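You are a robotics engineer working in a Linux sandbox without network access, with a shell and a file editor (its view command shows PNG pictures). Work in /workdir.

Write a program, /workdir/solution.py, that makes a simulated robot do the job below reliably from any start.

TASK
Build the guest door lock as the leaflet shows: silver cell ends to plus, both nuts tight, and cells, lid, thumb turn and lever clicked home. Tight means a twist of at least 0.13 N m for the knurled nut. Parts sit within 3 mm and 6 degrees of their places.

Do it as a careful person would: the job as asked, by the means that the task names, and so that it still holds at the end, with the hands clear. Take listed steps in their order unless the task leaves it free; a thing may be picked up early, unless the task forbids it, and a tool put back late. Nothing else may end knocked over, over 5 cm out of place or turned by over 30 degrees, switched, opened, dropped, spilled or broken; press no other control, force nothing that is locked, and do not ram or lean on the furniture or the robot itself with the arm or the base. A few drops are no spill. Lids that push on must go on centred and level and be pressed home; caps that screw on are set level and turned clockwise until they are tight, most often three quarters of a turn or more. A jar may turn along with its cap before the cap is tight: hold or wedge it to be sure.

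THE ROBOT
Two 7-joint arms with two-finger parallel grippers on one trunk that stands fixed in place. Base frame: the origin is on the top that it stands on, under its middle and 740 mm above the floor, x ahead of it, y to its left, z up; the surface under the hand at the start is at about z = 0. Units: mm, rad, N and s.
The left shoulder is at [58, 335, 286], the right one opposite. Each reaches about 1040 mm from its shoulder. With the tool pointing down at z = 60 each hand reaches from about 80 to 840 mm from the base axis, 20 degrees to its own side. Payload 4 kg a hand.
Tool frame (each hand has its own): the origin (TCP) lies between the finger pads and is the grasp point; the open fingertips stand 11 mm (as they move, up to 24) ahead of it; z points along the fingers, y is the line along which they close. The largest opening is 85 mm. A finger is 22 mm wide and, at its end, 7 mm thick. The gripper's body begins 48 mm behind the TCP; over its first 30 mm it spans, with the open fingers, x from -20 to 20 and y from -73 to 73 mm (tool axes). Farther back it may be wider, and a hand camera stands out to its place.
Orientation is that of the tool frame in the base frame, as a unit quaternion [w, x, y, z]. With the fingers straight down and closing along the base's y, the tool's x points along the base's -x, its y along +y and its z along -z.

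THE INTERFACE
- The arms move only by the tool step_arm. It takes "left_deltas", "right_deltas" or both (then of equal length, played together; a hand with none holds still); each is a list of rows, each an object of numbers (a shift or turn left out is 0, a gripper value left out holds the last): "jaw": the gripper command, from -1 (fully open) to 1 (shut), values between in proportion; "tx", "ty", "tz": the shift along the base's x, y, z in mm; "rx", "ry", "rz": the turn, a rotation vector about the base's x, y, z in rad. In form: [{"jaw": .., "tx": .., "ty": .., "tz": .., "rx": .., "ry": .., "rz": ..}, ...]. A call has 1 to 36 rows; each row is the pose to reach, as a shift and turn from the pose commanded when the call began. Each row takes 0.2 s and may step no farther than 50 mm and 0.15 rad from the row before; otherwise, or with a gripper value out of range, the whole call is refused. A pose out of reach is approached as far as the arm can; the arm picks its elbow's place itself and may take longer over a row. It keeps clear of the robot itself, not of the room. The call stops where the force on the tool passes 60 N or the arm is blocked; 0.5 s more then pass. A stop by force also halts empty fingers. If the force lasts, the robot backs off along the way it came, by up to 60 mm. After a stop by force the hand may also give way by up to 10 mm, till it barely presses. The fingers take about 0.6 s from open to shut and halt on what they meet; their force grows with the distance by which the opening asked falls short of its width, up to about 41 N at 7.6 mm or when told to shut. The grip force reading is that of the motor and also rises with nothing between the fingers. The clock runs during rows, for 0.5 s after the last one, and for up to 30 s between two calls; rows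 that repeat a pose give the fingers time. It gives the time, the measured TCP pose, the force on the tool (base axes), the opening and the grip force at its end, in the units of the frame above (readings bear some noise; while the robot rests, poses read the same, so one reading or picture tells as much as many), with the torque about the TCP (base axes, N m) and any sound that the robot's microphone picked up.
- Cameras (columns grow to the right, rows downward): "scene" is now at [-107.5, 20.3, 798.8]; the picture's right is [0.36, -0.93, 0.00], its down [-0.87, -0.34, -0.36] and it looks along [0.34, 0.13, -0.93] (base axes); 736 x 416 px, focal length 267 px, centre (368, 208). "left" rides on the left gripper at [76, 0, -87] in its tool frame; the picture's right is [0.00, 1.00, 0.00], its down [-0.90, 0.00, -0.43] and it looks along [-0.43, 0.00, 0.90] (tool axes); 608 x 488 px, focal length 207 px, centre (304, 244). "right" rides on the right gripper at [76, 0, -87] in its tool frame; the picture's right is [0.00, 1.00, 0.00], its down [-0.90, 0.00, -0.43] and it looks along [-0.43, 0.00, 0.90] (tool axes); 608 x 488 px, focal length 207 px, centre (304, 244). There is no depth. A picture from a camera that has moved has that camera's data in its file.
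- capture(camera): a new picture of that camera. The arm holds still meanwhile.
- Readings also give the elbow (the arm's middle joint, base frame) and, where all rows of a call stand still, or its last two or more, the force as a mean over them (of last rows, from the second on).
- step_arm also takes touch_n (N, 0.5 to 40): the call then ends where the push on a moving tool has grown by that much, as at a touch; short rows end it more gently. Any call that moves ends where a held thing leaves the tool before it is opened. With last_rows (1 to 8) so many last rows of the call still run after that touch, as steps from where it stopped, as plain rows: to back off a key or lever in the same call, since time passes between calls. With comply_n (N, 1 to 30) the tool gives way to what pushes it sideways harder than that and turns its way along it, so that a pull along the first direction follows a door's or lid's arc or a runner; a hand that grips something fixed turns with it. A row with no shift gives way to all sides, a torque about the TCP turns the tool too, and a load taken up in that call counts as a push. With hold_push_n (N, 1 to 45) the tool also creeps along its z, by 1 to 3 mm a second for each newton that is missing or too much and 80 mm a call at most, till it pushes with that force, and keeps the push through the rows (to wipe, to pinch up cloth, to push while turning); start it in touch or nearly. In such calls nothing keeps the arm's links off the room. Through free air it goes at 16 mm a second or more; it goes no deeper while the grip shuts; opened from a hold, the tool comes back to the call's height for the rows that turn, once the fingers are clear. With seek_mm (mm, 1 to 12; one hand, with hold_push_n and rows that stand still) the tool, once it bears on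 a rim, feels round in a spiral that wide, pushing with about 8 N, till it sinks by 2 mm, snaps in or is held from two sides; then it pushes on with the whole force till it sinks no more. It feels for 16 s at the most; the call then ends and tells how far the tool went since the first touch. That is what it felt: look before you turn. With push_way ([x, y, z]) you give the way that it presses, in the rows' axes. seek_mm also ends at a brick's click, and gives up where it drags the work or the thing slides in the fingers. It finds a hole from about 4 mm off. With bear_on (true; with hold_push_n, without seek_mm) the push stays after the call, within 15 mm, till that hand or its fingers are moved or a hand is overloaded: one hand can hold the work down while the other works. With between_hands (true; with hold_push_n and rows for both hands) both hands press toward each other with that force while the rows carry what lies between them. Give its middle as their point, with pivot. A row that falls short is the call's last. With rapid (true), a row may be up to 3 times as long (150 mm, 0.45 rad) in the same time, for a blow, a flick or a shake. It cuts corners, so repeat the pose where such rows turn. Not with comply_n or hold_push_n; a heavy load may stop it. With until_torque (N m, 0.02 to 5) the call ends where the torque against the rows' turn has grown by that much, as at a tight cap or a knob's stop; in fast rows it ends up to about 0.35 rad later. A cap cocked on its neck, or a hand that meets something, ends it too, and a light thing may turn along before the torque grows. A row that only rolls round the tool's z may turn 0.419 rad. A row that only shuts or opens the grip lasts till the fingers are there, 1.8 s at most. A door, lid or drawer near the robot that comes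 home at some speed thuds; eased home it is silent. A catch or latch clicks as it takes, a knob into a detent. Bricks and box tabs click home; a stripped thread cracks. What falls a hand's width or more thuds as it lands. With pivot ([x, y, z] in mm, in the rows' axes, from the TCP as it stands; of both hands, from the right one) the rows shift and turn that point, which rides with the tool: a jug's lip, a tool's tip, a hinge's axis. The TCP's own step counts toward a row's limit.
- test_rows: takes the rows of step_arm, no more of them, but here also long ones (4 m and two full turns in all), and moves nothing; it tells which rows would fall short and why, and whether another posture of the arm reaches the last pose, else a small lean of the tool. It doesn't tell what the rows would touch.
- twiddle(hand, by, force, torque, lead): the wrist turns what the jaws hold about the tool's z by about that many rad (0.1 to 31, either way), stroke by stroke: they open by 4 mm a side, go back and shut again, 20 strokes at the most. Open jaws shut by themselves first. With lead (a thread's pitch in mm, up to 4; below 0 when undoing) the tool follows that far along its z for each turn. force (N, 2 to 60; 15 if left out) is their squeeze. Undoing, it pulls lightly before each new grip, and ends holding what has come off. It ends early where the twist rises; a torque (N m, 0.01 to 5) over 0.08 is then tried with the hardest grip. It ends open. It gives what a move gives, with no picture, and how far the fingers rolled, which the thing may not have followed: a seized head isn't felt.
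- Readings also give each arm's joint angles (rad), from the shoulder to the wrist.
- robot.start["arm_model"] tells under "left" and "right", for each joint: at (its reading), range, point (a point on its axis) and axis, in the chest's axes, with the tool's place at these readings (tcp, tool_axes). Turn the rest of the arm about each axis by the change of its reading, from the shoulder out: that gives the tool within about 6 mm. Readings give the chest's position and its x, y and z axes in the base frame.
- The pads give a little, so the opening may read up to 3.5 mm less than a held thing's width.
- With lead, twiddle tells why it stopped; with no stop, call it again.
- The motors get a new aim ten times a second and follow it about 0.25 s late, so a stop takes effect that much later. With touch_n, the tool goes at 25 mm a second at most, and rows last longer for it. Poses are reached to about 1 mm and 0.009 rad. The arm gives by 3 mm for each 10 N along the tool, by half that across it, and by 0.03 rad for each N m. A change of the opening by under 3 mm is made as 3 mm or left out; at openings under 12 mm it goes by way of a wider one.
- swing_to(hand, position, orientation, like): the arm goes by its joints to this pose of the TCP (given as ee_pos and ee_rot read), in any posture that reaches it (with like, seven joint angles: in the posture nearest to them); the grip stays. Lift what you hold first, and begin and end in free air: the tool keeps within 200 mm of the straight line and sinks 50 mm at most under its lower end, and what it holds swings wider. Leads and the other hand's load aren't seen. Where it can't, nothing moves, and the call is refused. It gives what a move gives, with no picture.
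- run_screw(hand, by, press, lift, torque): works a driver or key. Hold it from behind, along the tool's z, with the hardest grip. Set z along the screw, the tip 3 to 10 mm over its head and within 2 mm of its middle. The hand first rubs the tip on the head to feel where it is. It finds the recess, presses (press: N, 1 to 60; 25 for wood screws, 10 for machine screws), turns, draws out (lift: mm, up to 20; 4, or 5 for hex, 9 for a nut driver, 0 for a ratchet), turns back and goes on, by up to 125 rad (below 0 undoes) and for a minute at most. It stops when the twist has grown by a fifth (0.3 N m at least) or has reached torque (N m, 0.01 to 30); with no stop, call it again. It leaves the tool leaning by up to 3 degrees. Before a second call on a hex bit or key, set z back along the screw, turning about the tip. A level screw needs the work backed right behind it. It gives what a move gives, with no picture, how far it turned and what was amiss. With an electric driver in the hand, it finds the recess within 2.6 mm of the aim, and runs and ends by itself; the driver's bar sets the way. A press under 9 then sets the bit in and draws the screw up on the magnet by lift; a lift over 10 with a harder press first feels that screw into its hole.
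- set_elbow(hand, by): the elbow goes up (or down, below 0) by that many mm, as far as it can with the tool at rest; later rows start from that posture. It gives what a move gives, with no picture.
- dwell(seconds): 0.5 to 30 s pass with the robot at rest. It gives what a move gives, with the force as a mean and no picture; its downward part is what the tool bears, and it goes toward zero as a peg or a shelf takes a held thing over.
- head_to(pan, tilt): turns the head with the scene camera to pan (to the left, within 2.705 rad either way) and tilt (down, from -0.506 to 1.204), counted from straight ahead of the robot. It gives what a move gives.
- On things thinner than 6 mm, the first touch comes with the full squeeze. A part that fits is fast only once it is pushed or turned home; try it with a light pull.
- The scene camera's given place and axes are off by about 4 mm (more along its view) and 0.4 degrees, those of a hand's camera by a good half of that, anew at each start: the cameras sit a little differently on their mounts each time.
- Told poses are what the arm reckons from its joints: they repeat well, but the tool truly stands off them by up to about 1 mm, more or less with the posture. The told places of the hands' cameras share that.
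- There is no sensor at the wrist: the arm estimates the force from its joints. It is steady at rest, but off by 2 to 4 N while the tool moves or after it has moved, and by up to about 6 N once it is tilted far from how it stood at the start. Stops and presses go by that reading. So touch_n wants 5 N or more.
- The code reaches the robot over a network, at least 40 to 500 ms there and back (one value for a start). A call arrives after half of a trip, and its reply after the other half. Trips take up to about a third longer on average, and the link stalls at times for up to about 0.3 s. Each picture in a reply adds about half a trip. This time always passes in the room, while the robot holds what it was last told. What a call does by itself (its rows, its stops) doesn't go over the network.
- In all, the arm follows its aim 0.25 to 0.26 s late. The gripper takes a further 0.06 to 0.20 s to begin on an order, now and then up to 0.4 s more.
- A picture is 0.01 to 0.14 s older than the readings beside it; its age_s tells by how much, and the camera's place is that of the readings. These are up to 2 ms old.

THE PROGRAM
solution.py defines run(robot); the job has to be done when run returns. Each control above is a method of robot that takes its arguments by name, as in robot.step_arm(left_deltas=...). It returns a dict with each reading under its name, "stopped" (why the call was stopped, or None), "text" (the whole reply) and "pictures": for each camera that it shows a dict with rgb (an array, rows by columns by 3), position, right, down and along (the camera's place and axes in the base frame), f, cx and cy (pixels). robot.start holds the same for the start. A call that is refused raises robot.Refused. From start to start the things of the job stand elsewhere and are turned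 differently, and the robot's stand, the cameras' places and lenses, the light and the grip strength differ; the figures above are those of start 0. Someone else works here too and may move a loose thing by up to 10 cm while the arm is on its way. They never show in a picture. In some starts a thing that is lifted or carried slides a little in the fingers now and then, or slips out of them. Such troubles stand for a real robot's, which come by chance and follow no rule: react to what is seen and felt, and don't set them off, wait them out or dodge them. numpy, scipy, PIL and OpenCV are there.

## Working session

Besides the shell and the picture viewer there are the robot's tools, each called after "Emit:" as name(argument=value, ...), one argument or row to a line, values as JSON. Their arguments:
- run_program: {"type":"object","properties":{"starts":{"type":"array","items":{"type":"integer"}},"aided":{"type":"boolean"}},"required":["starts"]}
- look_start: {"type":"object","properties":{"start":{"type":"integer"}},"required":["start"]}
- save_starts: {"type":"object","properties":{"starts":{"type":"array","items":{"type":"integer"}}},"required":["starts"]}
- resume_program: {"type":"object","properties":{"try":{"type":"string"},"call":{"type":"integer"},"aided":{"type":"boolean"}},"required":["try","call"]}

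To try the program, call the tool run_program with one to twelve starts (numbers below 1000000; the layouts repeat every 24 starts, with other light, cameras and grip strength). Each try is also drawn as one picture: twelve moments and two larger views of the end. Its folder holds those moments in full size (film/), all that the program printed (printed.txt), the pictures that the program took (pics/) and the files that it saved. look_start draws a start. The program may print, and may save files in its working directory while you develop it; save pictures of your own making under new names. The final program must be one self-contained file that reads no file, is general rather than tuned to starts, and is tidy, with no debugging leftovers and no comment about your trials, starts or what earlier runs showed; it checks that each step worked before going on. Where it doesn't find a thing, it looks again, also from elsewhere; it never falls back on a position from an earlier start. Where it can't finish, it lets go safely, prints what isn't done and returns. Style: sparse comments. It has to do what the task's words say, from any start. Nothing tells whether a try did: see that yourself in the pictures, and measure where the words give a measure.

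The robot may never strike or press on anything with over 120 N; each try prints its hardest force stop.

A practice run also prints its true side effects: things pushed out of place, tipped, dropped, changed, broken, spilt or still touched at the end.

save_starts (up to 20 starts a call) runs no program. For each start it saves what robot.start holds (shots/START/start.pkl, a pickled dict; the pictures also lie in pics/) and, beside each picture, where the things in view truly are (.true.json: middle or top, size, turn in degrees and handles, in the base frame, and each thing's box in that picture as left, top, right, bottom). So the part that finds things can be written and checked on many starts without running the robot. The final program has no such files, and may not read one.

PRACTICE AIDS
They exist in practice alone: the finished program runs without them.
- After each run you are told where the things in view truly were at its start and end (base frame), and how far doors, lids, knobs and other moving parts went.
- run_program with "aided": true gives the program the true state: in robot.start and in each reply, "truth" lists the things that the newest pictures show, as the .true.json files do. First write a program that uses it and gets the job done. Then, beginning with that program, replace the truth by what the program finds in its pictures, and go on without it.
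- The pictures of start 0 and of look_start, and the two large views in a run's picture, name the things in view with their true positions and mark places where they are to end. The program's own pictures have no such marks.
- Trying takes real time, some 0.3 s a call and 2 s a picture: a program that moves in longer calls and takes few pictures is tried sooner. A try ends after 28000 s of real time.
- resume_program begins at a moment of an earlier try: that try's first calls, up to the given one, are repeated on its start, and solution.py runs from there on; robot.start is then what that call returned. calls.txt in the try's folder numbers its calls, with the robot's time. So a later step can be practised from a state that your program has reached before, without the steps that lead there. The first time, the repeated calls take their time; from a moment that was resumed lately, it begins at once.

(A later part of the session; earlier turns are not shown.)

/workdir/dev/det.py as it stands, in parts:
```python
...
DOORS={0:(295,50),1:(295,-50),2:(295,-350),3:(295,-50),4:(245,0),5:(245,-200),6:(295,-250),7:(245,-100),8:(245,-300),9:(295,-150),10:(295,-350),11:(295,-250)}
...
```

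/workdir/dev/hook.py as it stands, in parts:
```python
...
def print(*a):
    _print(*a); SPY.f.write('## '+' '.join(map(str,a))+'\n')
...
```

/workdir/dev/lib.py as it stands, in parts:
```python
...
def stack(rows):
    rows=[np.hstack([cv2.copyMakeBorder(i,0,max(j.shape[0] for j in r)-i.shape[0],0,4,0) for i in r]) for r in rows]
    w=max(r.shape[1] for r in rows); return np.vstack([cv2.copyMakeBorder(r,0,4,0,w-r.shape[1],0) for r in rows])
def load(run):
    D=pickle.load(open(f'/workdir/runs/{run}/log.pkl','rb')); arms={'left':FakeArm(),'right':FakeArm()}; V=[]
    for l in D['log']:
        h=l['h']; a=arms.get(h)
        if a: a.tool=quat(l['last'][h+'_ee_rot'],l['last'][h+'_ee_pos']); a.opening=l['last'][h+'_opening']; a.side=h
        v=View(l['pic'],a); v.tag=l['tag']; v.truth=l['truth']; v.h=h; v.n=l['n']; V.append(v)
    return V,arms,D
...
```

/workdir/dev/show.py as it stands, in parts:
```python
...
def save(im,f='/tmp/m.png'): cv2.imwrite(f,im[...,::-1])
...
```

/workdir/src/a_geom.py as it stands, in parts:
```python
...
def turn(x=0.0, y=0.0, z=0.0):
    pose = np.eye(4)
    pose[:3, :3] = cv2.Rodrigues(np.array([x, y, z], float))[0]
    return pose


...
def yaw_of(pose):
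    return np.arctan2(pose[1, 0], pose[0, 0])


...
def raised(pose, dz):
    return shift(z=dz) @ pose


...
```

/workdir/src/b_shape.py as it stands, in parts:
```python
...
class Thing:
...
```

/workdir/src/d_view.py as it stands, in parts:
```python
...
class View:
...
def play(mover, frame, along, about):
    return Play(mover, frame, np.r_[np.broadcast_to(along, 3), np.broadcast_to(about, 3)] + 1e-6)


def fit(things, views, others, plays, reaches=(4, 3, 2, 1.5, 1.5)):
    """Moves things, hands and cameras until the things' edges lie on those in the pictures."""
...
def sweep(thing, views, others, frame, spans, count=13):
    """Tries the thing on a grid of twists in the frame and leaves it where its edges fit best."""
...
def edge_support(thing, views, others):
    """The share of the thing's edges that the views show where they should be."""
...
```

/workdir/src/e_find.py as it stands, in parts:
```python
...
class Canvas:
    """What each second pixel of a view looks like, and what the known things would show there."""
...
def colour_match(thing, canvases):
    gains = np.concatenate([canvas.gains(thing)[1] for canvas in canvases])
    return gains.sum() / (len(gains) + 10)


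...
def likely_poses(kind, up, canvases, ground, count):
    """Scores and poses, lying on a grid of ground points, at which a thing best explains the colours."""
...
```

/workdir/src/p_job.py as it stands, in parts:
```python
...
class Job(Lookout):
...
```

```bash
cd /workdir; cat src/p_job.py; for f in aid.py state.py t1.py hook.py det.py d1.py lib.py; do echo "#### $f"; cat dev/$f; done; cat dev/p
```

```text
# ---------------------------------------------------------------- the job

# Where a part goes in the door's frame, how far over that it may first touch, and the push that clicks it home.
Step = namedtuple('Step', 'kind seat entry click')
HOLDER_X = 90.3
STEPS = [
    Step('cassette', shift(SPINDLE_X, 0, PLATE), 4, 0),
    Step('board', shift(-20.4, 0, 68), 6, 0),
    Step('spindle', shift(SPINDLE_X, 0, 44), 34, 0),
    Step('tailpiece', shift(TAILPIECE_X, 0, 44), 20, 0),
    Step('holder', shift(HOLDER_X, 0, PLATE), 4, 0),
    *[Step('cell', shift(HOLDER_X + 2.5 + x, y, PLATE + 2.4), 12, 30) for x in (-27.2, 27.2) for y in (11, -11)],
    Step('cover', shift(-63.1, 0, TOP), 54, 0),
    *[Step('nut', shift(x, 0, COVER_TOP), 9, 0) for x in STUD_XS],
    Step('lid', shift(91.7, 0, TOP), 22, 30),
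    Step('thumb turn', shift(TAILPIECE_X, 0, COVER_TOP), 14, 30),
    Step('lever', shift(SPINDLE_X, 0, COVER_TOP), 28, 30),
]
CELL_DROP = 7.8


class Job(Lookout):
    def settle(self, part, view):
        """Fits a lying part to a close picture. A pin that stands in its block goes by the block."""
        standing = part.kind in PIN_XS and abs(part.pose[2, 2]) > 0.9
        base = next((t for t in self.loose if standing and t.kind == 'block'), part)
        first, others, frame = base.pose, self.things(base), shift(*base.middle)
        sweep(base, [view], others, frame, (6, 6, 0, 0, 0, min(0.2, 6 / base.shape.radius)))
        fit([base], [view], others, [play(base, frame, (5, 5, 0.2), (0.002, 0.002, 0.2))])
        if base is not part:
            part.pose = base.pose @ inv(first) @ part.pose
        return edge_support(part, [view], self.things(part))

    def take(self, part, way):
        arm, grip = way.arm, way.grip
        part.pose = way.part
        self.go_over(arm, way.tool)
        top = part.skin[:, 2].max()
        above = raised(way.tool, max(top + 25, 55) - tips(way.tool, way.opening)[2, 3])
        unstopped(arm.move(above, opening=way.opening, rest=2))
        before = part.pose  # dbg
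        support = self.settle(part, arm.look())
        print('take', part.kind, arm.side, 'support %.2f' % support, untwist(inv(before) @ part.pose))  # dbg
        if support < 0.35:
            raise Lost(part, f'the {part.kind} is not where it was')
        tool = part.pose @ grip.tool
        self.descend(arm, tool, top + 6 - tips(tool, way.opening)[2, 3])
        self.grasp(arm, part, grip)

    def descend(self, arm, tool, guard):
        unstopped(arm.move(raised(tool, guard), step=20))
        stopped = arm.move(tool, step=4, touch_n=9)
        print('  at', untwist(inv(tool) @ arm.tool), stopped)  # dbg
        if stopped and arm.tool[2, 3] - tool[2, 3] > 2:
            raise Trouble('the fingers met something')

    def grasp(self, arm, part, grip):
        arm.set_jaws(0)
        print('  width', arm.opening, grip.width)  # dbg
        if not grip.width - 4.5 < arm.opening < grip.width + 2.5:
            raise Lost(part, f'missed the {part.kind}')
        centred = inv(inv(part.pose) @ arm.tool)
        off = untwist(centred @ grip.tool) * [1, 0, 1, 0, 1, 0]
        arm.load, arm.hold, arm.width = part, twist(off) @ inv(grip.tool), grip.width

    def sight(self, arm):
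        """A picture over the door. The hand's pose in it is put right by the door."""
        view = arm.look()
        state = fit([self.door], [view], self.things(self.door), [play(view.hand, view.hand.pose, 1.0, 0.002)])
        print('  hand off', state[0] * [1, 1, 1, 1e3, 1e3, 1e3])  # dbg
        return view

    def check_hold(self, arm, view):
        part, others = arm.load, self.things(arm.load)
        frame = tips(view.hand.pose, arm.opening) @ shift(z=-5)
        part.pose = view.hand.pose @ arm.hold
        spin = 0.2 if part.kind in ('nut', 'lever') else 0.01
        state = fit([part], [view], others, [play(part, frame, (1, 0.4, 1), (0.01, 0.03, spin))])
        support = edge_support(part, [view], others)
        print('  in hand', state[0] * [1, 1, 1, 57, 57, 57], 'support %.2f' % support)  # dbg
        arm.hold = inv(view.hand.pose) @ part.pose

    def hand_over(self, part, first, air, second):
        giver, taker = first.arm, second.arm
        self.carry(giver, air @ inv(giver.hold))
        self.check_hold(giver, giver.look())
        back = part.pose @ second.grip.tool @ shift(z=-70)
        taker.swing(back, taker.posture(back)[0])
        opening = second.grip.width + 20
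        taker.move(part.pose @ second.grip.tool @ shift(z=-40), opening=opening, rest=2)
        view = taker.look()
        hand = Thing('hand', giver.tool, gripper(round(giver.opening, 1)))
        state = fit([part], [view], [hand], [play(part, shift(*part.middle), 2.0, 0.01)], (6, 4, 3, 2, 1.5, 1.5))
        print('  seen by taker', state[0], edge_support(part, [view], [hand]))  # dbg
        stopped = taker.move(part.pose @ second.grip.tool, step=5, touch_n=9)
        self.grasp(taker, part, second.grip)
        giver.load = None
        giver.set_jaws(first.grip.width + 20)
        giver.move(giver.tool @ shift(z=-90), step=25)

    def plan(self, step, part):
        """The best of three ways with a part: straight to its seat, from hand to hand, or to a better spot."""
        grips, cell = GRIPS[part.kind], part.kind == 'cell'
        source = Station(self, part, part.pose, (14, 7))
        target = Station(self, part, raised(self.door.pose @ step.seat, CELL_DROP * cell), (4 if cell else 5,),
                         0.1 if part.kind == 'nut' else 0.9)
        plans = [(cost, 'direct', ways) for cost, ways in best_ways(self.arms, grips, source, target)]
        if not plans or plans[0][0] > 7:
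            cost, ways = plan_detour(self, grips, source, target)
            plans.append((cost + 2, 'detour', ways))
        if part.shape.radius > 24 and min(plan[0] for plan in plans) > 12:
            cost, ways = plan_handover(self.arms, grips, source, target)
            plans.append((cost + 3, 'handover', ways))
        return min(plans, key=lambda plan: plan[0])

    def fit_part(self, step):
        while True:
            part = self.choose(step.kind)
            cost, how, ways = self.plan(step, part)
            if cost == np.inf:
                raise Trouble(f'no way to take the {part.kind}')
            first, last = ways[0], ways[-1]
            print('plan', step.kind, how, first.arm.side, '%.1f' % cost, 'lean %.2f %.2f' % (lean(first.tool), lean(last.tool)), first.opening, first.tool[:3, 3], last.tool[:3, 3])  # dbg
            self.take(part, first)
            if how == 'detour':
                self.lay_down(part, last)
                continue
            if how == 'handover':
                self.hand_over(part, *ways)
            return self.insert(step, part, last, raised(last.part, -CELL_DROP * (part.kind == 'cell')))

    def lay_down(self, part, way):
        arm = way.arm
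        tool = way.part @ inv(arm.hold)
        self.carry(arm, raised(tool, 14))
        arm.move(raised(tool, -2), step=3, touch_n=6)
        arm.load, part.pose = None, way.part
        arm.set_jaws(way.opening)
        arm.move(raised(arm.tool, 30), step=10)

    def insert(self, step, part, way, seat):
        arm = way.arm
        self.carry(arm, raised(seat, step.entry + 14) @ inv(arm.hold))
        told = arm.tool
        view = self.sight(arm)
        self.check_hold(arm, view)
        tool = told @ inv(view.hand.pose) @ seat @ inv(arm.hold)
        arm.move(raised(tool, step.entry + 3), step=5)
        print('  over', arm.tool[:3, 3] - tool[:3, 3])  # dbg
        stopped = arm.move(raised(tool, CELL_DROP if step.kind == 'cell' else -4), step=3, touch_n=6)
        print('  touch', arm.tool[:3, 3] - tool[:3, 3], arm.read('contact_force'))  # dbg
        if arm.tool[2, 3] - tool[2, 3] > max(3, step.entry - 6) and not step.click and step.kind != 'nut':
            arm.push(12, 1, seek_mm=4)
            print('  seek', arm.tool[:3, 3] - tool[:3, 3], arm.read('contact_force'))  # dbg
        self.finish(step, part, way, seat, tool)

    def finish(self, step, part, way, seat, tool):
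        arm = way.arm
        if step.kind != 'cell':
            arm.push(10, 1.2)
            print('  push', arm.tool[:3, 3] - tool[:3, 3], arm.read('contact_force'))  # dbg
        if step.kind == 'nut':
            arm.load = None
            for _ in range(5):
                stopped = arm.call('twiddle', hand=arm.side, by=30, force=20, torque=0.2, lead=0.8)
                print('  twiddle', arm.tool[:3, 3] - tool[:3, 3], stopped, self.reading['text'].split('\n')[-3:])  # dbg
                if stopped:
                    break
        elif step.click and step.kind != 'cell':
            arm.push(step.click, 2)
            print('  click', arm.tool[:3, 3] - tool[:3, 3], arm.read('contact_force'))  # dbg
        arm.load = None
        arm.set_jaws(way.opening)
        if step.kind == 'cell':
            arm.move(raised(arm.tool, 18))
            self.sight(arm)
            down = raised(tool, seat[2, 3] + 14 - tips(tool, 0)[2, 3])
            arm.move(raised(down, 12), opening=0, rest=2)
            arm.move(raised(down, -2), step=3, touch_n=6)
            print('  on cell', arm.tool[:3, 3] - down[:3, 3], arm.read('contact_force'))  # dbg
            arm.push(step.click, 2)
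            print('  click', arm.tool[:3, 3] - down[:3, 3], arm.read('contact_force'))  # dbg
        arm.move(raised(arm.tool, 18), step=8)
        arm.move(raised(arm.tool, 22), opening=max(60, way.opening), rest=2)
        part.pose = seat
        self.loose.remove(part)
        self.fitted.append(part)
        view = self.sight(arm)
        others = self.things(part)
        fit([part], [view], others, [play(part, seat, (1.5, 1.5, 3), 0.03)], (6, 4, 3, 2, 1.5, 1.5))
        print('  seated', untwist(inv(seat) @ part.pose) * [1, 1, 1, 57, 57, 57], 'support %.2f' % edge_support(part, [view], others))  # dbg
        print('  ', [t for t in SPY.truth if NAMES.get(t['name']) == step.kind and norm(part.middle - t['centre']) < 25])  # dbg
        part.pose = seat
#### aid.py

import pickle as _p, os as _os
NAMES={'spring cassette':'cassette','lock circuit board':'board','square spindle':'spindle','brass tailpiece':'tailpiece','cell holder':'holder','lock cover':'cover','lock cell':'cell','knurled nut':'nut','battery lid':'lid','thumb turn':'thumb turn','door lever':'lever','lever rest':'lever rest','cell rest':'cell rest','spindle block':'block'}
LEAF=Shape([box(210,(-96+k*20,96),(0,(k+1)*40),'white',trust=0) for k in range(7)])
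def from_truth(t,views=()):
    k=NAMES.get(t['name']); c=t['centre']; yaw=radians(t['yaw'])
    if t['name']=='leaflet': return Thing('leaflet',flat(c[0],c[1],0,yaw),LEAF)
    if k is None: return None
    if k=='cell': return Thing(k,flat(c[0],c[1],c[2]-7,yaw))
    if k=='cell rest': yaw+=pi/2
    if k!='lever': return Thing(k,flat(c[0],c[1],t['foot_top_z'][0],yaw))
    best=[]
    for s in(1,-1):
        for y in(1,-1):
            th=Thing(k,flat(*c,yaw+y*pi/2)@turn(y=s*pi/2)@shift(0,-51,-23))
            vs=sorted(views,key=lambda v:norm(v.pose[:3,3]-th.middle))[:4]
            fit([th],vs,[],[play(th,shift(*th.middle),2,.05)]); best.append((edge_support(th,vs,[]),th))
    return max(best,key=lambda b:b[0])[1]
def _find_door(s):
    s.robot.head_to(pan=0,tilt=1.1); v=View(s.robot.capture(camera='scene')['pictures']['scene'])
    X,Y=np.meshgrid(np.arange(150,450,3.),np.arange(-650,350,3.),indexing='ij')
    im=sample(v.rgb,v.project(np.stack([X,Y,X*0+60],-1))[0]); w=np.median(im.reshape(-1,3),0); l=np.log((im+8)/(w+8))
    m=((l[...,0]-l[...,1]>.2)&(l[...,1]-l[...,2]<.4)).astype('f4')
    k=cv2.blur(m,(123,43)); i=np.unravel_index(k.argmax(),k.shape); s.door=Thing('door',flat(X[i]-5,Y[i],0,-pi/2))
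    sweep(s.door,[v],[],s.door.pose,(25,25,0,0,0,0)); print('scene door',s.door.pose[:2,3])
    for t in SPY.truth:
        if t['name']=='leaflet': s.loose.append(from_truth(t))
def _detect(s,views):
    seen=[]
    for l in SPY.log[::-1]:
        for t in l['truth'] or []:
            if not any(u['name']==t['name'] and (t['name'] not in('lock cell','knurled nut') or norm(np.subtract(u['centre'],t['centre']))<10) for u in seen): seen.append(t)
    s.loose=[th for th in (from_truth(t,views) for t in seen) if th]
    print('found',len(s.loose),sorted(t.kind[:4] for t in s.loose))
def _choose(s,kind): return [t for t in s.loose if t.kind==kind][0]
Bench.find_door,Bench.detect,Bench.choose=_find_door,_detect,_choose
#### state.py

import pickle as _p
class _Pk(_p.Pickler):
    def persistent_id(s,o):
        if o is SPY: return 'robot'
        if isinstance(o,View): return 'view'
        if isinstance(o,type) and o.__name__ in('Bench','Job','Arm','Thing','Shape','Solid','Table'): return 'c:'+o.__name__
        for k,v in SHAPES.items():
            if o is v: return 's:'+k
class _Un(_p.Unpickler):
    def persistent_load(s,k): return SPY if k=='robot' else None if k=='view' else globals()[k[2:]] if k[0]=='c' else SHAPES[k[2:]]
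def dump_state(b,name):
    b.reading={k:v for k,v in b.reading.items() if k!='pictures'}
    for a in b.arms: a.heard=''
    with open(f'state_{name}.pkl','wb') as f: _Pk(f).dump(b)
    SPY.f.write(f'== state {name} at call {SPY.n}\n')
def load_state(run,name):
    b=_Un(open(f'/workdir/runs/{run}/state_{name}.pkl','rb')).load()
    if 'left_ee_pos' in SPY.start: b.reading=SPY.start
    return b
def old_views(b,run,idx):
    L=_p.load(open(f'/workdir/runs/{run}/log.pkl','rb'))['log']; keep=b.reading; V=[]
    for i in idx:
        b.reading=L[i]['last']; V.append(View(L[i]['pic'],[a for a in b.arms if a.side==L[i]['h']][0]))
    b.reading=keep; return V
def retruth(b,part):
    for a in b.arms:
        if not a.parked:
            a.load=None; a.move(aloft(a.tool),opening=85,rest=6); v=a.look()
    c=[t for t in SPY.truth if NAMES.get(t['name'])==part.kind]; print(c)
    c=[t for t in c if all(norm(f.middle-t['centre'])>8 for f in b.things(part) if f.kind==part.kind)]
    t=min(c,key=lambda t:norm(part.middle-t['centre'])); part.pose=from_truth(t,[v]).pose
    return t['tilt']<5 or part.kind in('lever','cell')
def steps(b,lo,hi):
    global TAG
    for i in range(lo,hi):
        step=STEPS[i]; dump_state(b,i); TAG=f'{i}{step.kind}'
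        for k in range(3):
            try: b.fit_part(step); break
            except Trouble as e:
                print('TROUBLE',e)
                if k==2 or not isinstance(e,Lost) or not retruth(b,e.part): dump_state(b,'x'); return
    dump_state(b,hi)
#### t1.py
def run(robot):
    b=Job(robot); b.detect=lambda v:None; b.survey()
#### hook.py


import pickle as _pk, time as _tm, traceback as _tb
class _Spy:
    def __init__(s, robot):
        s._r=robot; s.start=robot.start; s.Refused=robot.Refused; s.log=[]; s.last=robot.start; s.n=0; s.truth=robot.start.get('truth'); s.f=open('trace.txt','w'); s.t0=_tm.time()
    def __getattr__(s,name):
        def f(**k):
            try: r=getattr(s._r,name)(**k)
            except s.Refused as e:
                s.f.write(f'   REFUSED {name} {e}\n'); raise
            s.n+=1
            if r.get('truth') is not None: s.truth=r['truth']
            if name=='capture':
                c=k['camera']; s.log.append(dict(n=s.n,h=c,pic=r['pictures'][c],last={a:b for a,b in s.last.items() if a not in('pictures','text','arm_model')},truth=r.get('truth'),tag=globals().get('TAG')))
                s.f.write(f'{s.n} capture {c} #{len(s.log)-1}\n')
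            elif name=='test_rows': s.f.write(f"{s.n} test {r['text'][:150]}\n")
            else:
                s.last=r; h=k.get('hand') or ('left' if 'left_deltas' in k else 'right')
                known=('time','left_','right_','chest','head pan','left joints','right joints')
                extra=' | '.join(l for l in r['text'].split('\n') if not l.startswith(known))
                o={a:b for a,b in k.items() if not a.endswith('deltas') and a not in('hand','like','orientation','position')}
                s.f.write(f"{s.n} t{r['time']} {name[:5]} {h[0]} {o or ''} p{r[h+'_ee_pos']} F{r[h+'_contact_force']} w{r[h+'_opening']} g{r[h+'_finger_force']} ey{r[h+'_elbow'][1]} {extra[:260]}\n")
            s.f.flush()
            return r
        return f
_print=print
def print(*a):
    _print(*a); SPY.f.write('## '+' '.join(map(str,a))+'\n')
_run=run
def run(robot):
    global SPY
    SPY=_Spy(robot); np.set_printoptions(precision=2,suppress=True,linewidth=170)
    try: globals().get('trial',_run)(SPY)
    finally:
        _pk.dump(dict(log=SPY.log,start=robot.start,extra=globals().get('EXTRA')),open('log.pkl','wb'))
        _print('real %.0f s, cpu %.0f s'%(_tm.time()-SPY.t0,_tm.process_time()))
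#### det.py
from lib import *
import io,contextlib,os
DOORS={0:(295,50),1:(295,-50),2:(295,-350),3:(295,-50),4:(245,0),5:(245,-200),6:(295,-250),7:(245,-100),8:(245,-300),9:(295,-150),10:(295,-350),11:(295,-250)}
exec(open('/workdir/dev/aid.py').read().split('def _find_door')[0])
def views_of(b,L):
    V=[]
    for l in L:
        a=[a for a in b.arms if a.side==l['h']]; b.reading=l['last']
        v=View(l['pic'],a[0] if a else None); v.truth=l['truth']; v.tag=l['tag']; V.append(v)
    return V
def surveyed(run):
    D=pickle.load(open(f'/workdir/runs/{run}/log.pkl','rb')); b=Job(SimpleNamespace(start=D['start'])); s=int(run.split('start')[1])%24
    L=D['log'][:15]; V=views_of(b,L); b.scene=V[0]; V=V[1:]
    c=f'/workdir/runs/{run}/cal.pkl'
    if os.path.exists(c):
        d,cams,hands=pickle.load(open(c,'rb')); b.door=Thing('door',d)
        for a,p in zip(b.arms,cams): a.camera.pose=p
        for v,p in zip(V,hands): v.hand.pose=p
    else:
        b.door=Thing('door',deg(*DOORS[s],-90)); b.calibrate(V)
        pickle.dump((b.door.pose,[a.camera.pose for a in b.arms],[v.hand.pose for v in V]),open(c,'wb'))
    seen=[]
    for l in L[::-1]:
        for t in l['truth'] or []:
            if not any(u['name']==t['name'] and (t['name'] not in('lock cell','knurled nut') or norm(np.subtract(u['centre'],t['centre']))<10) for u in seen): seen.append(t)
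    b.truth=seen
    return b,V
def true_things(run,b,V):
    c=f'/workdir/runs/{run}/true.pkl'
    if os.path.exists(c): return [Thing(k,p) for k,p in pickle.load(open(c,'rb'))]
    T=[th for th in (from_truth(t,V) for t in b.truth if t['name']!='leaflet') if th]
    for t in T:
        if t.kind=='lever rest': t.pose=t.pose@turn(z=0)
        vs=sorted(V,key=lambda v:norm(v.pose[:3,3]-t.middle))[:5]
        k=.15 if t.kind=='lever' else .002
        fit([t],vs,T+[b.door],[play(t,shift(*t.middle),(1,1,.3 if k<.1 else 3),(k,k,.02))])
    pickle.dump([(t.kind,t.pose) for t in T],open(c,'wb')); return T
#### d1.py
import sys; sys.path.insert(0,'/workdir/dev')
from det import *
import time
def err(t,T):
    c=[u for u in T if u.kind==t.kind]
    if not c: return 999,0,0
    if t.kind=='lever':
        u=[u for u in TR if u['name']=='door lever'][0]; d=apply(t.pose,[0,51,23])-u['centre']; return norm(d[:2]),d[2],abs(np.degrees(wrap(np.arctan2(t.pose[1,1],t.pose[0,1])-np.radians(u['yaw']),pi/2)))
    u=min(c,key=lambda u:norm(u.middle-t.middle))
    return norm((u.middle-t.middle)[:2]),(t.middle-u.middle)[2],min(np.degrees(angle_between(t.pose@a,u.pose)) for a in alike(t.kind)) if t.kind!='nut' else np.degrees(np.arccos(t.pose[2,2]))
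if __name__=='__main__':
  for s in sys.argv[1:]:
    run=s if '_' in s else f'016_start{s}'; b,V=surveyed(run); T=true_things(run,b,V); t0=time.time(); b.log=[]; TR=b.truth
    C=b.canvases(V); b.search(C,b.door.pose[:3,3]+[40,0,0],(380,680),.7,True)
    print('==',s,'%.0fs'%(time.time()-t0),'missing',[t.kind for t in b.missing],'rounds',len(b.log))
    for t in b.loose:
        e=err(t,T); q=t.dbg[0]+t.dbg[1]-t.dbg[2]
        if e[0]>2.5+3*(t.kind=='cell rest') or abs(e[1])>2 or e[2]>7 or (q<.8 and t.kind not in PIN_XS) or os.environ.get('ALL'): print('  %-10s q%.2f (%.2f %.2f %.2f) err %.1f %.1f %.0f'%(t.kind,q,*t.dbg,*e))
    for k in {t.kind for t in b.missing}: print('  ?',k,['q%.2f (%.2f %.2f %.2f) e%.0f'%(q,*t.dbg,err(t,T)[0]) for q,t,g in [l for l in b.log if l[0]==k][-1][2][:3]])
    F=sorted([(round(q,2),k,round(err(t,T)[0])) for k,l,tr in b.log for q,t,g in tr if all(norm(t.middle-u.middle)>u.shape.radius*.7+10 for u in T)])[::-1]; print('  false',[(float(a),b,c) for a,b,c in F[:3]])
    pickle.dump([(t.kind,t.pose) for t in b.loose],open(f'/tmp/found_{s}.pkl','wb'))
#### lib.py
import glob, sys, pickle, json
sys.path.insert(0,'/workdir/dev')
for _f in sorted(glob.glob('/workdir/src/*.py')):
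    exec(compile(open(_f).read(),_f,'exec'))
from show import mont, save
np.set_printoptions(precision=2,suppress=True,linewidth=170)
def quat(q,p):
    T=np.eye(4); T[:3,:3]=Rotation.from_quat([*q[1:],q[0]]).as_matrix(); T[:3,3]=p; return T
class FakeArm:
    def __init__(s): s.camera=SimpleNamespace(pose=MOUNT.copy()); s.opening=85.1
    mount=property(lambda s:s.camera.pose,lambda s,v:setattr(s.camera,'pose',v))
def overlay(view,things,others=None,X=None,r=None,out=500,gamma=1):
    if X is None: X=things[0].middle; r=r or things[0].shape.radius*1.15
    uv,z=view.project(X); k=out/(2*r*view.f/z)
    M=np.array([[k,0,out/2-k*uv[0]],[0,k,out/2-k*uv[1]]])
    im=cv2.warpAffine((255*(view.rgb/255)**gamma).astype('u1'),M,(out,out),flags=cv2.INTER_CUBIC)
    for t in things:
        o=Outline(t,view,others if others is not None else things)
        if not len(o.points): continue
        p=view.project(apply(t.pose,o.points))[0]@M[:,:2].T+M[:,2]
        for q,w in zip(p,o.weight): cv2.circle(im,(int(q[0]*8),int(q[1]*8)),7,(255,0,255) if w>.3 else (0,255,255),-1,cv2.LINE_AA,3)
    return im
def metrology(thing,views,others=[],free=True,cam=False,fingers=0,sig=1.0,lock=(),reaches=(5,4,3,2,2,1.5,1.5,1.5,1.5),vs=(.3,.001),pose_sig=(50,50,1e-3,1e-5,1e-5,1)):
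    """fit pose, solids' spans, camera mount and small per-view offsets"""
    sh=thing.shape; n=len(sh.solids); lo0,hi0=sh.lo.copy(),sh.hi.copy(); arm=views[0].arm
    base=[v.hand.pose.copy() for v in views]; pose0=thing.pose.copy()
    N=12+6*n+6*len(views)
    for it,reach in enumerate(reaches):
        sh=thing.shape; H=np.zeros((N,N)); g=np.zeros(N); rs=[]
        for vi,v in enumerate(views):
            o=Outline(thing,v,others)
            if len(o.points)<3: continue
            X,off,cl,gain=o.measure(reach); w=o.weight*cl*robust(off,reach)/.3**2
            J=np.zeros((len(X),N)); J[:,:6]=jacobian(thing.pose,X,gain); J[:,6:12]=-jacobian(v.pose,X,gain)
            J[:,12+6*n+6*vi:18+6*n+6*vi]=-jacobian(v.hand.pose,X,gain)
            u=(o.points-sh.lo[o.solid])/(sh.hi-sh.lo)[o.solid]; gl=gain@thing.pose[:3,:3]
            for k in range(3):
                J[np.arange(len(X)),12+6*o.solid+k]=gl[:,k]*(1-u[:,k]); J[np.arange(len(X)),15+6*o.solid+k]=gl[:,k]*u[:,k]
            H+=J.T@(J*w[:,None]); g+=J.T@(w*off); rs.append(np.sqrt((w*off**2).sum()/w.sum()))
        s=sig if free and it>=2 else 1e-4
        S=np.r_[pose_sig,np.array([3,3,3,.006,.006,.006])*(1 if cam else 1e-5),np.full(6*n,s),np.tile(np.repeat(vs,3),len(views))]
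        for i,k in lock: S[12+6*i+k]=1e-4
        x=np.r_[untwist(inv(pose0)@thing.pose),untwist(inv(MOUNT)@arm.mount)*cam,np.c_[sh.lo-lo0,sh.hi-hi0].ravel(),np.ravel([untwist(inv(b)@v.hand.pose) for b,v in zip(base,views)])]
        H+=np.diag(1/S**2); g-=x/S**2
        def tie(d):
            r=np.zeros(N)
            for k,c in d.items(): r[k]=c
            H[:]+=np.outer(r,r)*1e6
        for i,so in enumerate(sh.solids):
            b=12+6*i
            for k in range(3):
                if so.hi[k]-so.lo[k]<.1: tie({b+k:1,b+3+k:-1})
            if so.axis is not None:
                u,v=(so.axis+1)%3,(so.axis+2)%3; tie({b+u:1,b+3+u:-1,b+v:-1,b+3+v:1})
        zs=[(12+6*i+2+3*e,(lo0,hi0)[e][i,2]) for i in range(n) for e in (0,1)]
        for (a,za),(b,zb) in itertools.combinations(zs,2):
            if abs(za-zb)<1e-6: tie({a:1,b:-1})
        if fingers:
            for v in views:
                o=Outline(v.hand,v,[]); X,off,cl,gain=o.measure(reach); w=o.weight*cl*robust(off,reach)/.3**2*fingers
                J=-jacobian(v.pose,X,gain); H[6:12,6:12]+=J.T@(J*w[:,None]); g[6:12]+=J.T@(w*off)
        d=np.linalg.solve(H,g)
        thing.pose=thing.pose@twist(d[:6]); arm.mount=arm.mount@twist(d[6:12])
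        thing.shape=Shape([so._replace(lo=so.lo+d[12+6*i:15+6*i],hi=so.hi+d[15+6*i:18+6*i]) for i,so in enumerate(sh.solids)],sh.spacing)
        for vi,v in enumerate(views): v.hand.pose=v.hand.pose@twist(d[12+6*n+6*vi:18+6*n+6*vi])
    print(thing.kind,'pose',thing.pose[:3,3],np.degrees(rotvec(thing.pose)),'rms',np.array(rs))
    if cam: print('mount',untwist(inv(MOUNT)@arm.mount)*[1,1,1,1e3,1e3,1e3])
    if free:
        for so in thing.shape.solids:
            if so.trust: print('  %-6s'%so.stuff,'c',(so.lo+so.hi)[:2]/2,'half',(so.hi-so.lo)[:2]/2,'z',np.r_[so.lo[2],so.hi[2]])
    return np.array([untwist(inv(b)@v.hand.pose)*[1,1,1,1e3,1e3,1e3] for b,v in zip(base,views)])
def load5():
    L=pickle.load(open('/workdir/runs/005_start0/log.pkl','rb')); arms={'left':FakeArm(),'right':FakeArm()}; V=[]
    for l in L:
        a=arms[l['h']]; a.tool=quat(l['rot'],l['pos']); V.append(View(l['pic'],a))
    return V,arms
from show import grid
def orth(v,T,z,w,h,k,gamma=1):
    X,Y=np.meshgrid((np.arange(int(w*k))+.5)/k-w/2,h/2-(np.arange(int(h*k))+.5)/k)
    uv=v.project(apply(T,np.stack([X,Y,X*0+z],-1)))[0].astype('f4')
    return grid((255*(cv2.remap(v.rgb,uv[...,0],uv[...,1],cv2.INTER_CUBIC).clip(0,255)/255)**gamma).astype('u1'),w,h,k,5 if w<90 else 10)
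def deg(x,y,a,z=0): return flat(x,y,z,radians(a))
def stack(rows):
    rows=[np.hstack([cv2.copyMakeBorder(i,0,max(j.shape[0] for j in r)-i.shape[0],0,4,0) for i in r]) for r in rows]
    w=max(r.shape[1] for r in rows); return np.vstack([cv2.copyMakeBorder(r,0,4,0,w-r.shape[1],0) for r in rows])
def load(run):
    D=pickle.load(open(f'/workdir/runs/{run}/log.pkl','rb')); arms={'left':FakeArm(),'right':FakeArm()}; V=[]
    for l in D['log']:
        h=l['h']; a=arms.get(h)
        if a: a.tool=quat(l['last'][h+'_ee_rot'],l['last'][h+'_ee_pos']); a.opening=l['last'][h+'_opening']; a.side=h
        v=View(l['pic'],a); v.tag=l['tag']; v.truth=l['truth']; v.h=h; v.n=l['n']; V.append(v)
    return V,arms,D
def u8(v): return v.rgb.clip(0,255).astype('u1')
#!/bin/bash
# run a snippet from stdin with lib loaded
cd /workdir/dev; { echo "from lib import *"; cat; } > /workdir/dev/_snip$$.py; python3 _snip$$.py; rm _snip$$.py
```

```bash
cd /workdir; ls runs; ls runs/016_start24 runs/016_start24/pics | head -60; cd dev; ./p <<'EOF'
from det import *
ims=[]
for s in (25,29,30,32):
    D=pickle.load(open(f'/workdir/runs/016_start{s}/log.pkl','rb'))
    ims.append(D['log'][0]['pic']['rgb'][...,:3])
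save(stack([ims[:2],ims[2:]]))
EOF
```

```text
002_start1
003_start0
004_start0
005_start0
006_start0
007_start10
007_start4
008_start8
009_start0
010_start0
011_start9
012_start9
013_start9
014_start9
015_start9
016_start24
016_start25
016_start26
016_start27
016_start28
016_start29
016_start30
016_start31
016_start32
016_start33
016_start34
016_start35
runs/016_start24:
cal.pkl
calls.txt
film
film.png
log.pkl
pics
printed.txt
solution.py
trace.txt
true.pkl

runs/016_start24/pics:
000_left.json
000_left.png
000_right.json
000_right.png
000_scene.json
000_scene.png
005_scene.json
005_scene.png
009_right.json
009_right.png
014_right.json
014_right.png
019_right.json
019_right.png
023_right.json
023_right.png
028_right.json
028_right.png
033_right.json
033_right.png
039_left.json
039_left.png
044_left.json
044_left.png
048_left.json
048_left.png
053_left.json
053_left.png
057_left.json
057_left.png
061_left.json
061_left.png
066_left.json
066_left.png
070_left.json
070_left.png
```

View /tmp/m.png

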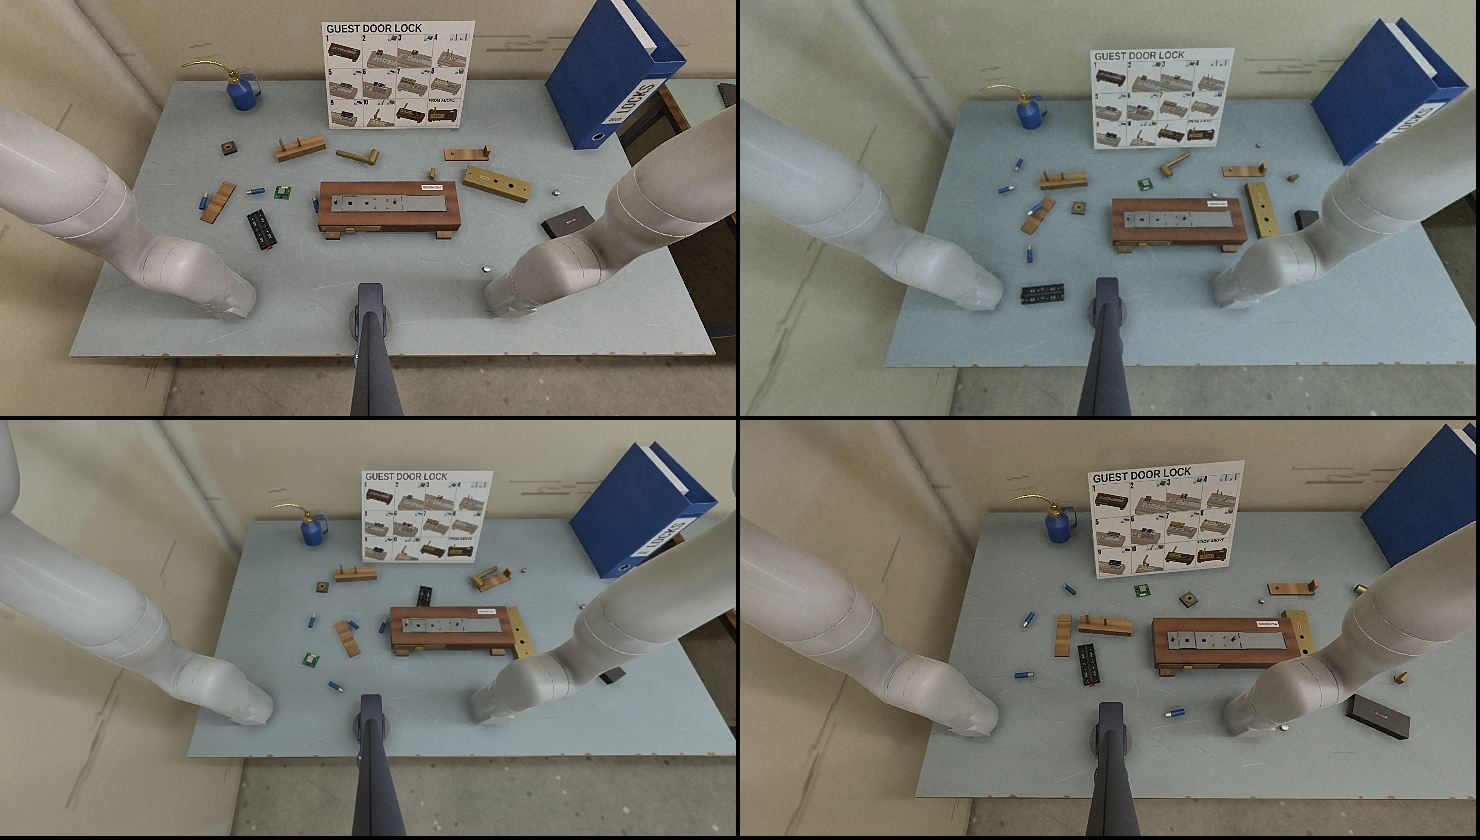

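```bash
cd /workdir/dev; export OMP_NUM_THREADS=1 OPENBLAS_NUM_THREADS=1; ./p <<'EOF'
from det import *
import time
for s in range(24,36):
    D=pickle.load(open(f'/workdir/runs/016_start{s}/log.pkl','rb')); b=Job(SimpleNamespace(start=D['start']))
    v=View(D['log'][0]['pic']); t0=time.time()
    C=[Canvas(v,[b.body])]
    x,y=np.meshgrid(np.arange(0,700,5.),np.arange(-800,800,5.),indexing='ij')
    ground=np.dstack([x,y,x*0+25])
    out=[]
    for sc,pose in likely_poses('door',Z,C,ground,3):
        for flip in (0,pi):
            t=Thing('door',raised(pose,-25)@turn(z=flip))
            sweep(t,[v],[],t.pose,(20,20,0,0,0,.08))
            fit([t],[v],[],[play(t,t.pose,(10,10,.1),(0,0,.1))])
            out.append((round(sc,2),round(colour_match(t,C),2),round(edge_support(t,[v],[]),2),*t.pose[:2,3].round(),round(np.degrees(yaw_of(t.pose)))))
    print(s,DOORS[s%24],'%.1fs'%(time.time()-t0),np.array(out[:3]).tolist())
EOF
```

```text
24 (295, 50) 1.3s [[0.25999999046325684, 0.6800000071525574, 0.45, 305.0, 52.0, 90.0], [0.25999999046325684, 0.7900000214576721, 0.7, 296.0, 51.0, -90.0], [0.019999999552965164, -0.1599999964237213, 0.09, 580.0, 806.0, 0.0]]
25 (295, -50) 1.2s [[0.25, 0.6600000262260437, 0.49, 307.0, -55.0, 90.0], [0.25, 0.7599999904632568, 0.8, 297.0, -55.0, -90.0], [0.019999999552965164, -0.11999999731779099, 0.37, 613.0, -71.0, 91.0]]
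26 (295, -350) 1.3s [[0.20000000298023224, 0.6700000166893005, 0.41, 301.0, -354.0, 93.0], [0.20000000298023224, 0.7599999904632568, 0.74, 296.0, -355.0, -90.0], [0.019999999552965164, 0.20000000298023224, 0.06, 34.0, 663.0, -90.0]]
27 (295, -50) 1.2s [[0.28999999165534973, 0.699999988079071, 0.45, 299.0, -55.0, 90.0], [0.28999999165534973, 0.8100000023841858, 0.73, 289.0, -55.0, -90.0], [0.009999999776482582, 0.11999999731779099, 0.32, 618.0, -177.0, -93.0]]
28 (245, 0) 1.2s [[0.20999999344348907, 0.6299999952316284, 0.39, 254.0, 8.0, 90.0], [0.20999999344348907, 0.7400000095367432, 0.65, 245.0, 6.0, -89.0], [0.05000000074505806, 0.23000000417232513, 0.34, 253.0, 134.0, 90.0]]
29 (245, -200) 1.2s [[0.25999999046325684, 0.6299999952316284, 0.48, 255.0, -197.0, 90.0], [0.25999999046325684, 0.7599999904632568, 0.73, 245.0, -197.0, -90.0], [0.05999999865889549, 0.38999998569488525, 0.27, 245.0, -326.0, -90.0]]
30 (295, -250) 1.2s [[0.20000000298023224, 0.6899999976158142, 0.45, 294.0, -258.0, 93.0], [0.20000000298023224, 0.7799999713897705, 0.74, 289.0, -257.0, -89.0], [0.009999999776482582, 0.2800000011920929, 0.21, 286.0, -369.0, 89.0]]
31 (245, -100) 1.2s [[0.23000000417232513, 0.7099999785423279, 0.51, 254.0, -94.0, 90.0], [0.23000000417232513, 0.8199999928474426, 0.8, 244.0, -94.0, -90.0], [0.029999999329447746, 0.20999999344348907, 0.31, 254.0, 52.0, 90.0]]
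32 (245, -300) 1.2s [[0.27000001072883606, 0.6499999761581421, 0.45, 255.0, -306.0, 90.0], [0.27000001072883606, 0.7799999713897705, 0.74, 245.0, -306.0, -90.0], [0.05999999865889549, 0.3700000047683716, 0.25, 245.0, -427.0, -90.0]]
33 (295, -150) 1.2s [[0.27000001072883606, 0.6800000071525574, 0.55, 308.0, -150.0, 90.0], [0.27000001072883606, 0.7599999904632568, 0.84, 298.0, -151.0, -90.0], [0.029999999329447746, 0.10999999940395355, 0.31, 287.0, -271.0, 94.0]]
34 (295, -350) 1.2s [[0.2199999988079071, 0.8100000023841858, 0.8, 292.0, -342.0, -90.0], [0.2199999988079071, 0.6899999976158142, 0.51, 301.0, -341.0, 89.0], [0.009999999776482582, 0.1899999976158142, 0.05, 29.0, 634.0, -91.0]]
35 (295, -250) 1.2s [[0.23000000417232513, 0.6899999976158142, 0.48, 307.0, -247.0, 90.0], [0.23000000417232513, 0.7799999713897705, 0.79, 297.0, -247.0, -90.0], [0.05999999865889549, 0.17000000178813934, 0.3, 283.0, -361.0, 93.0]]
```

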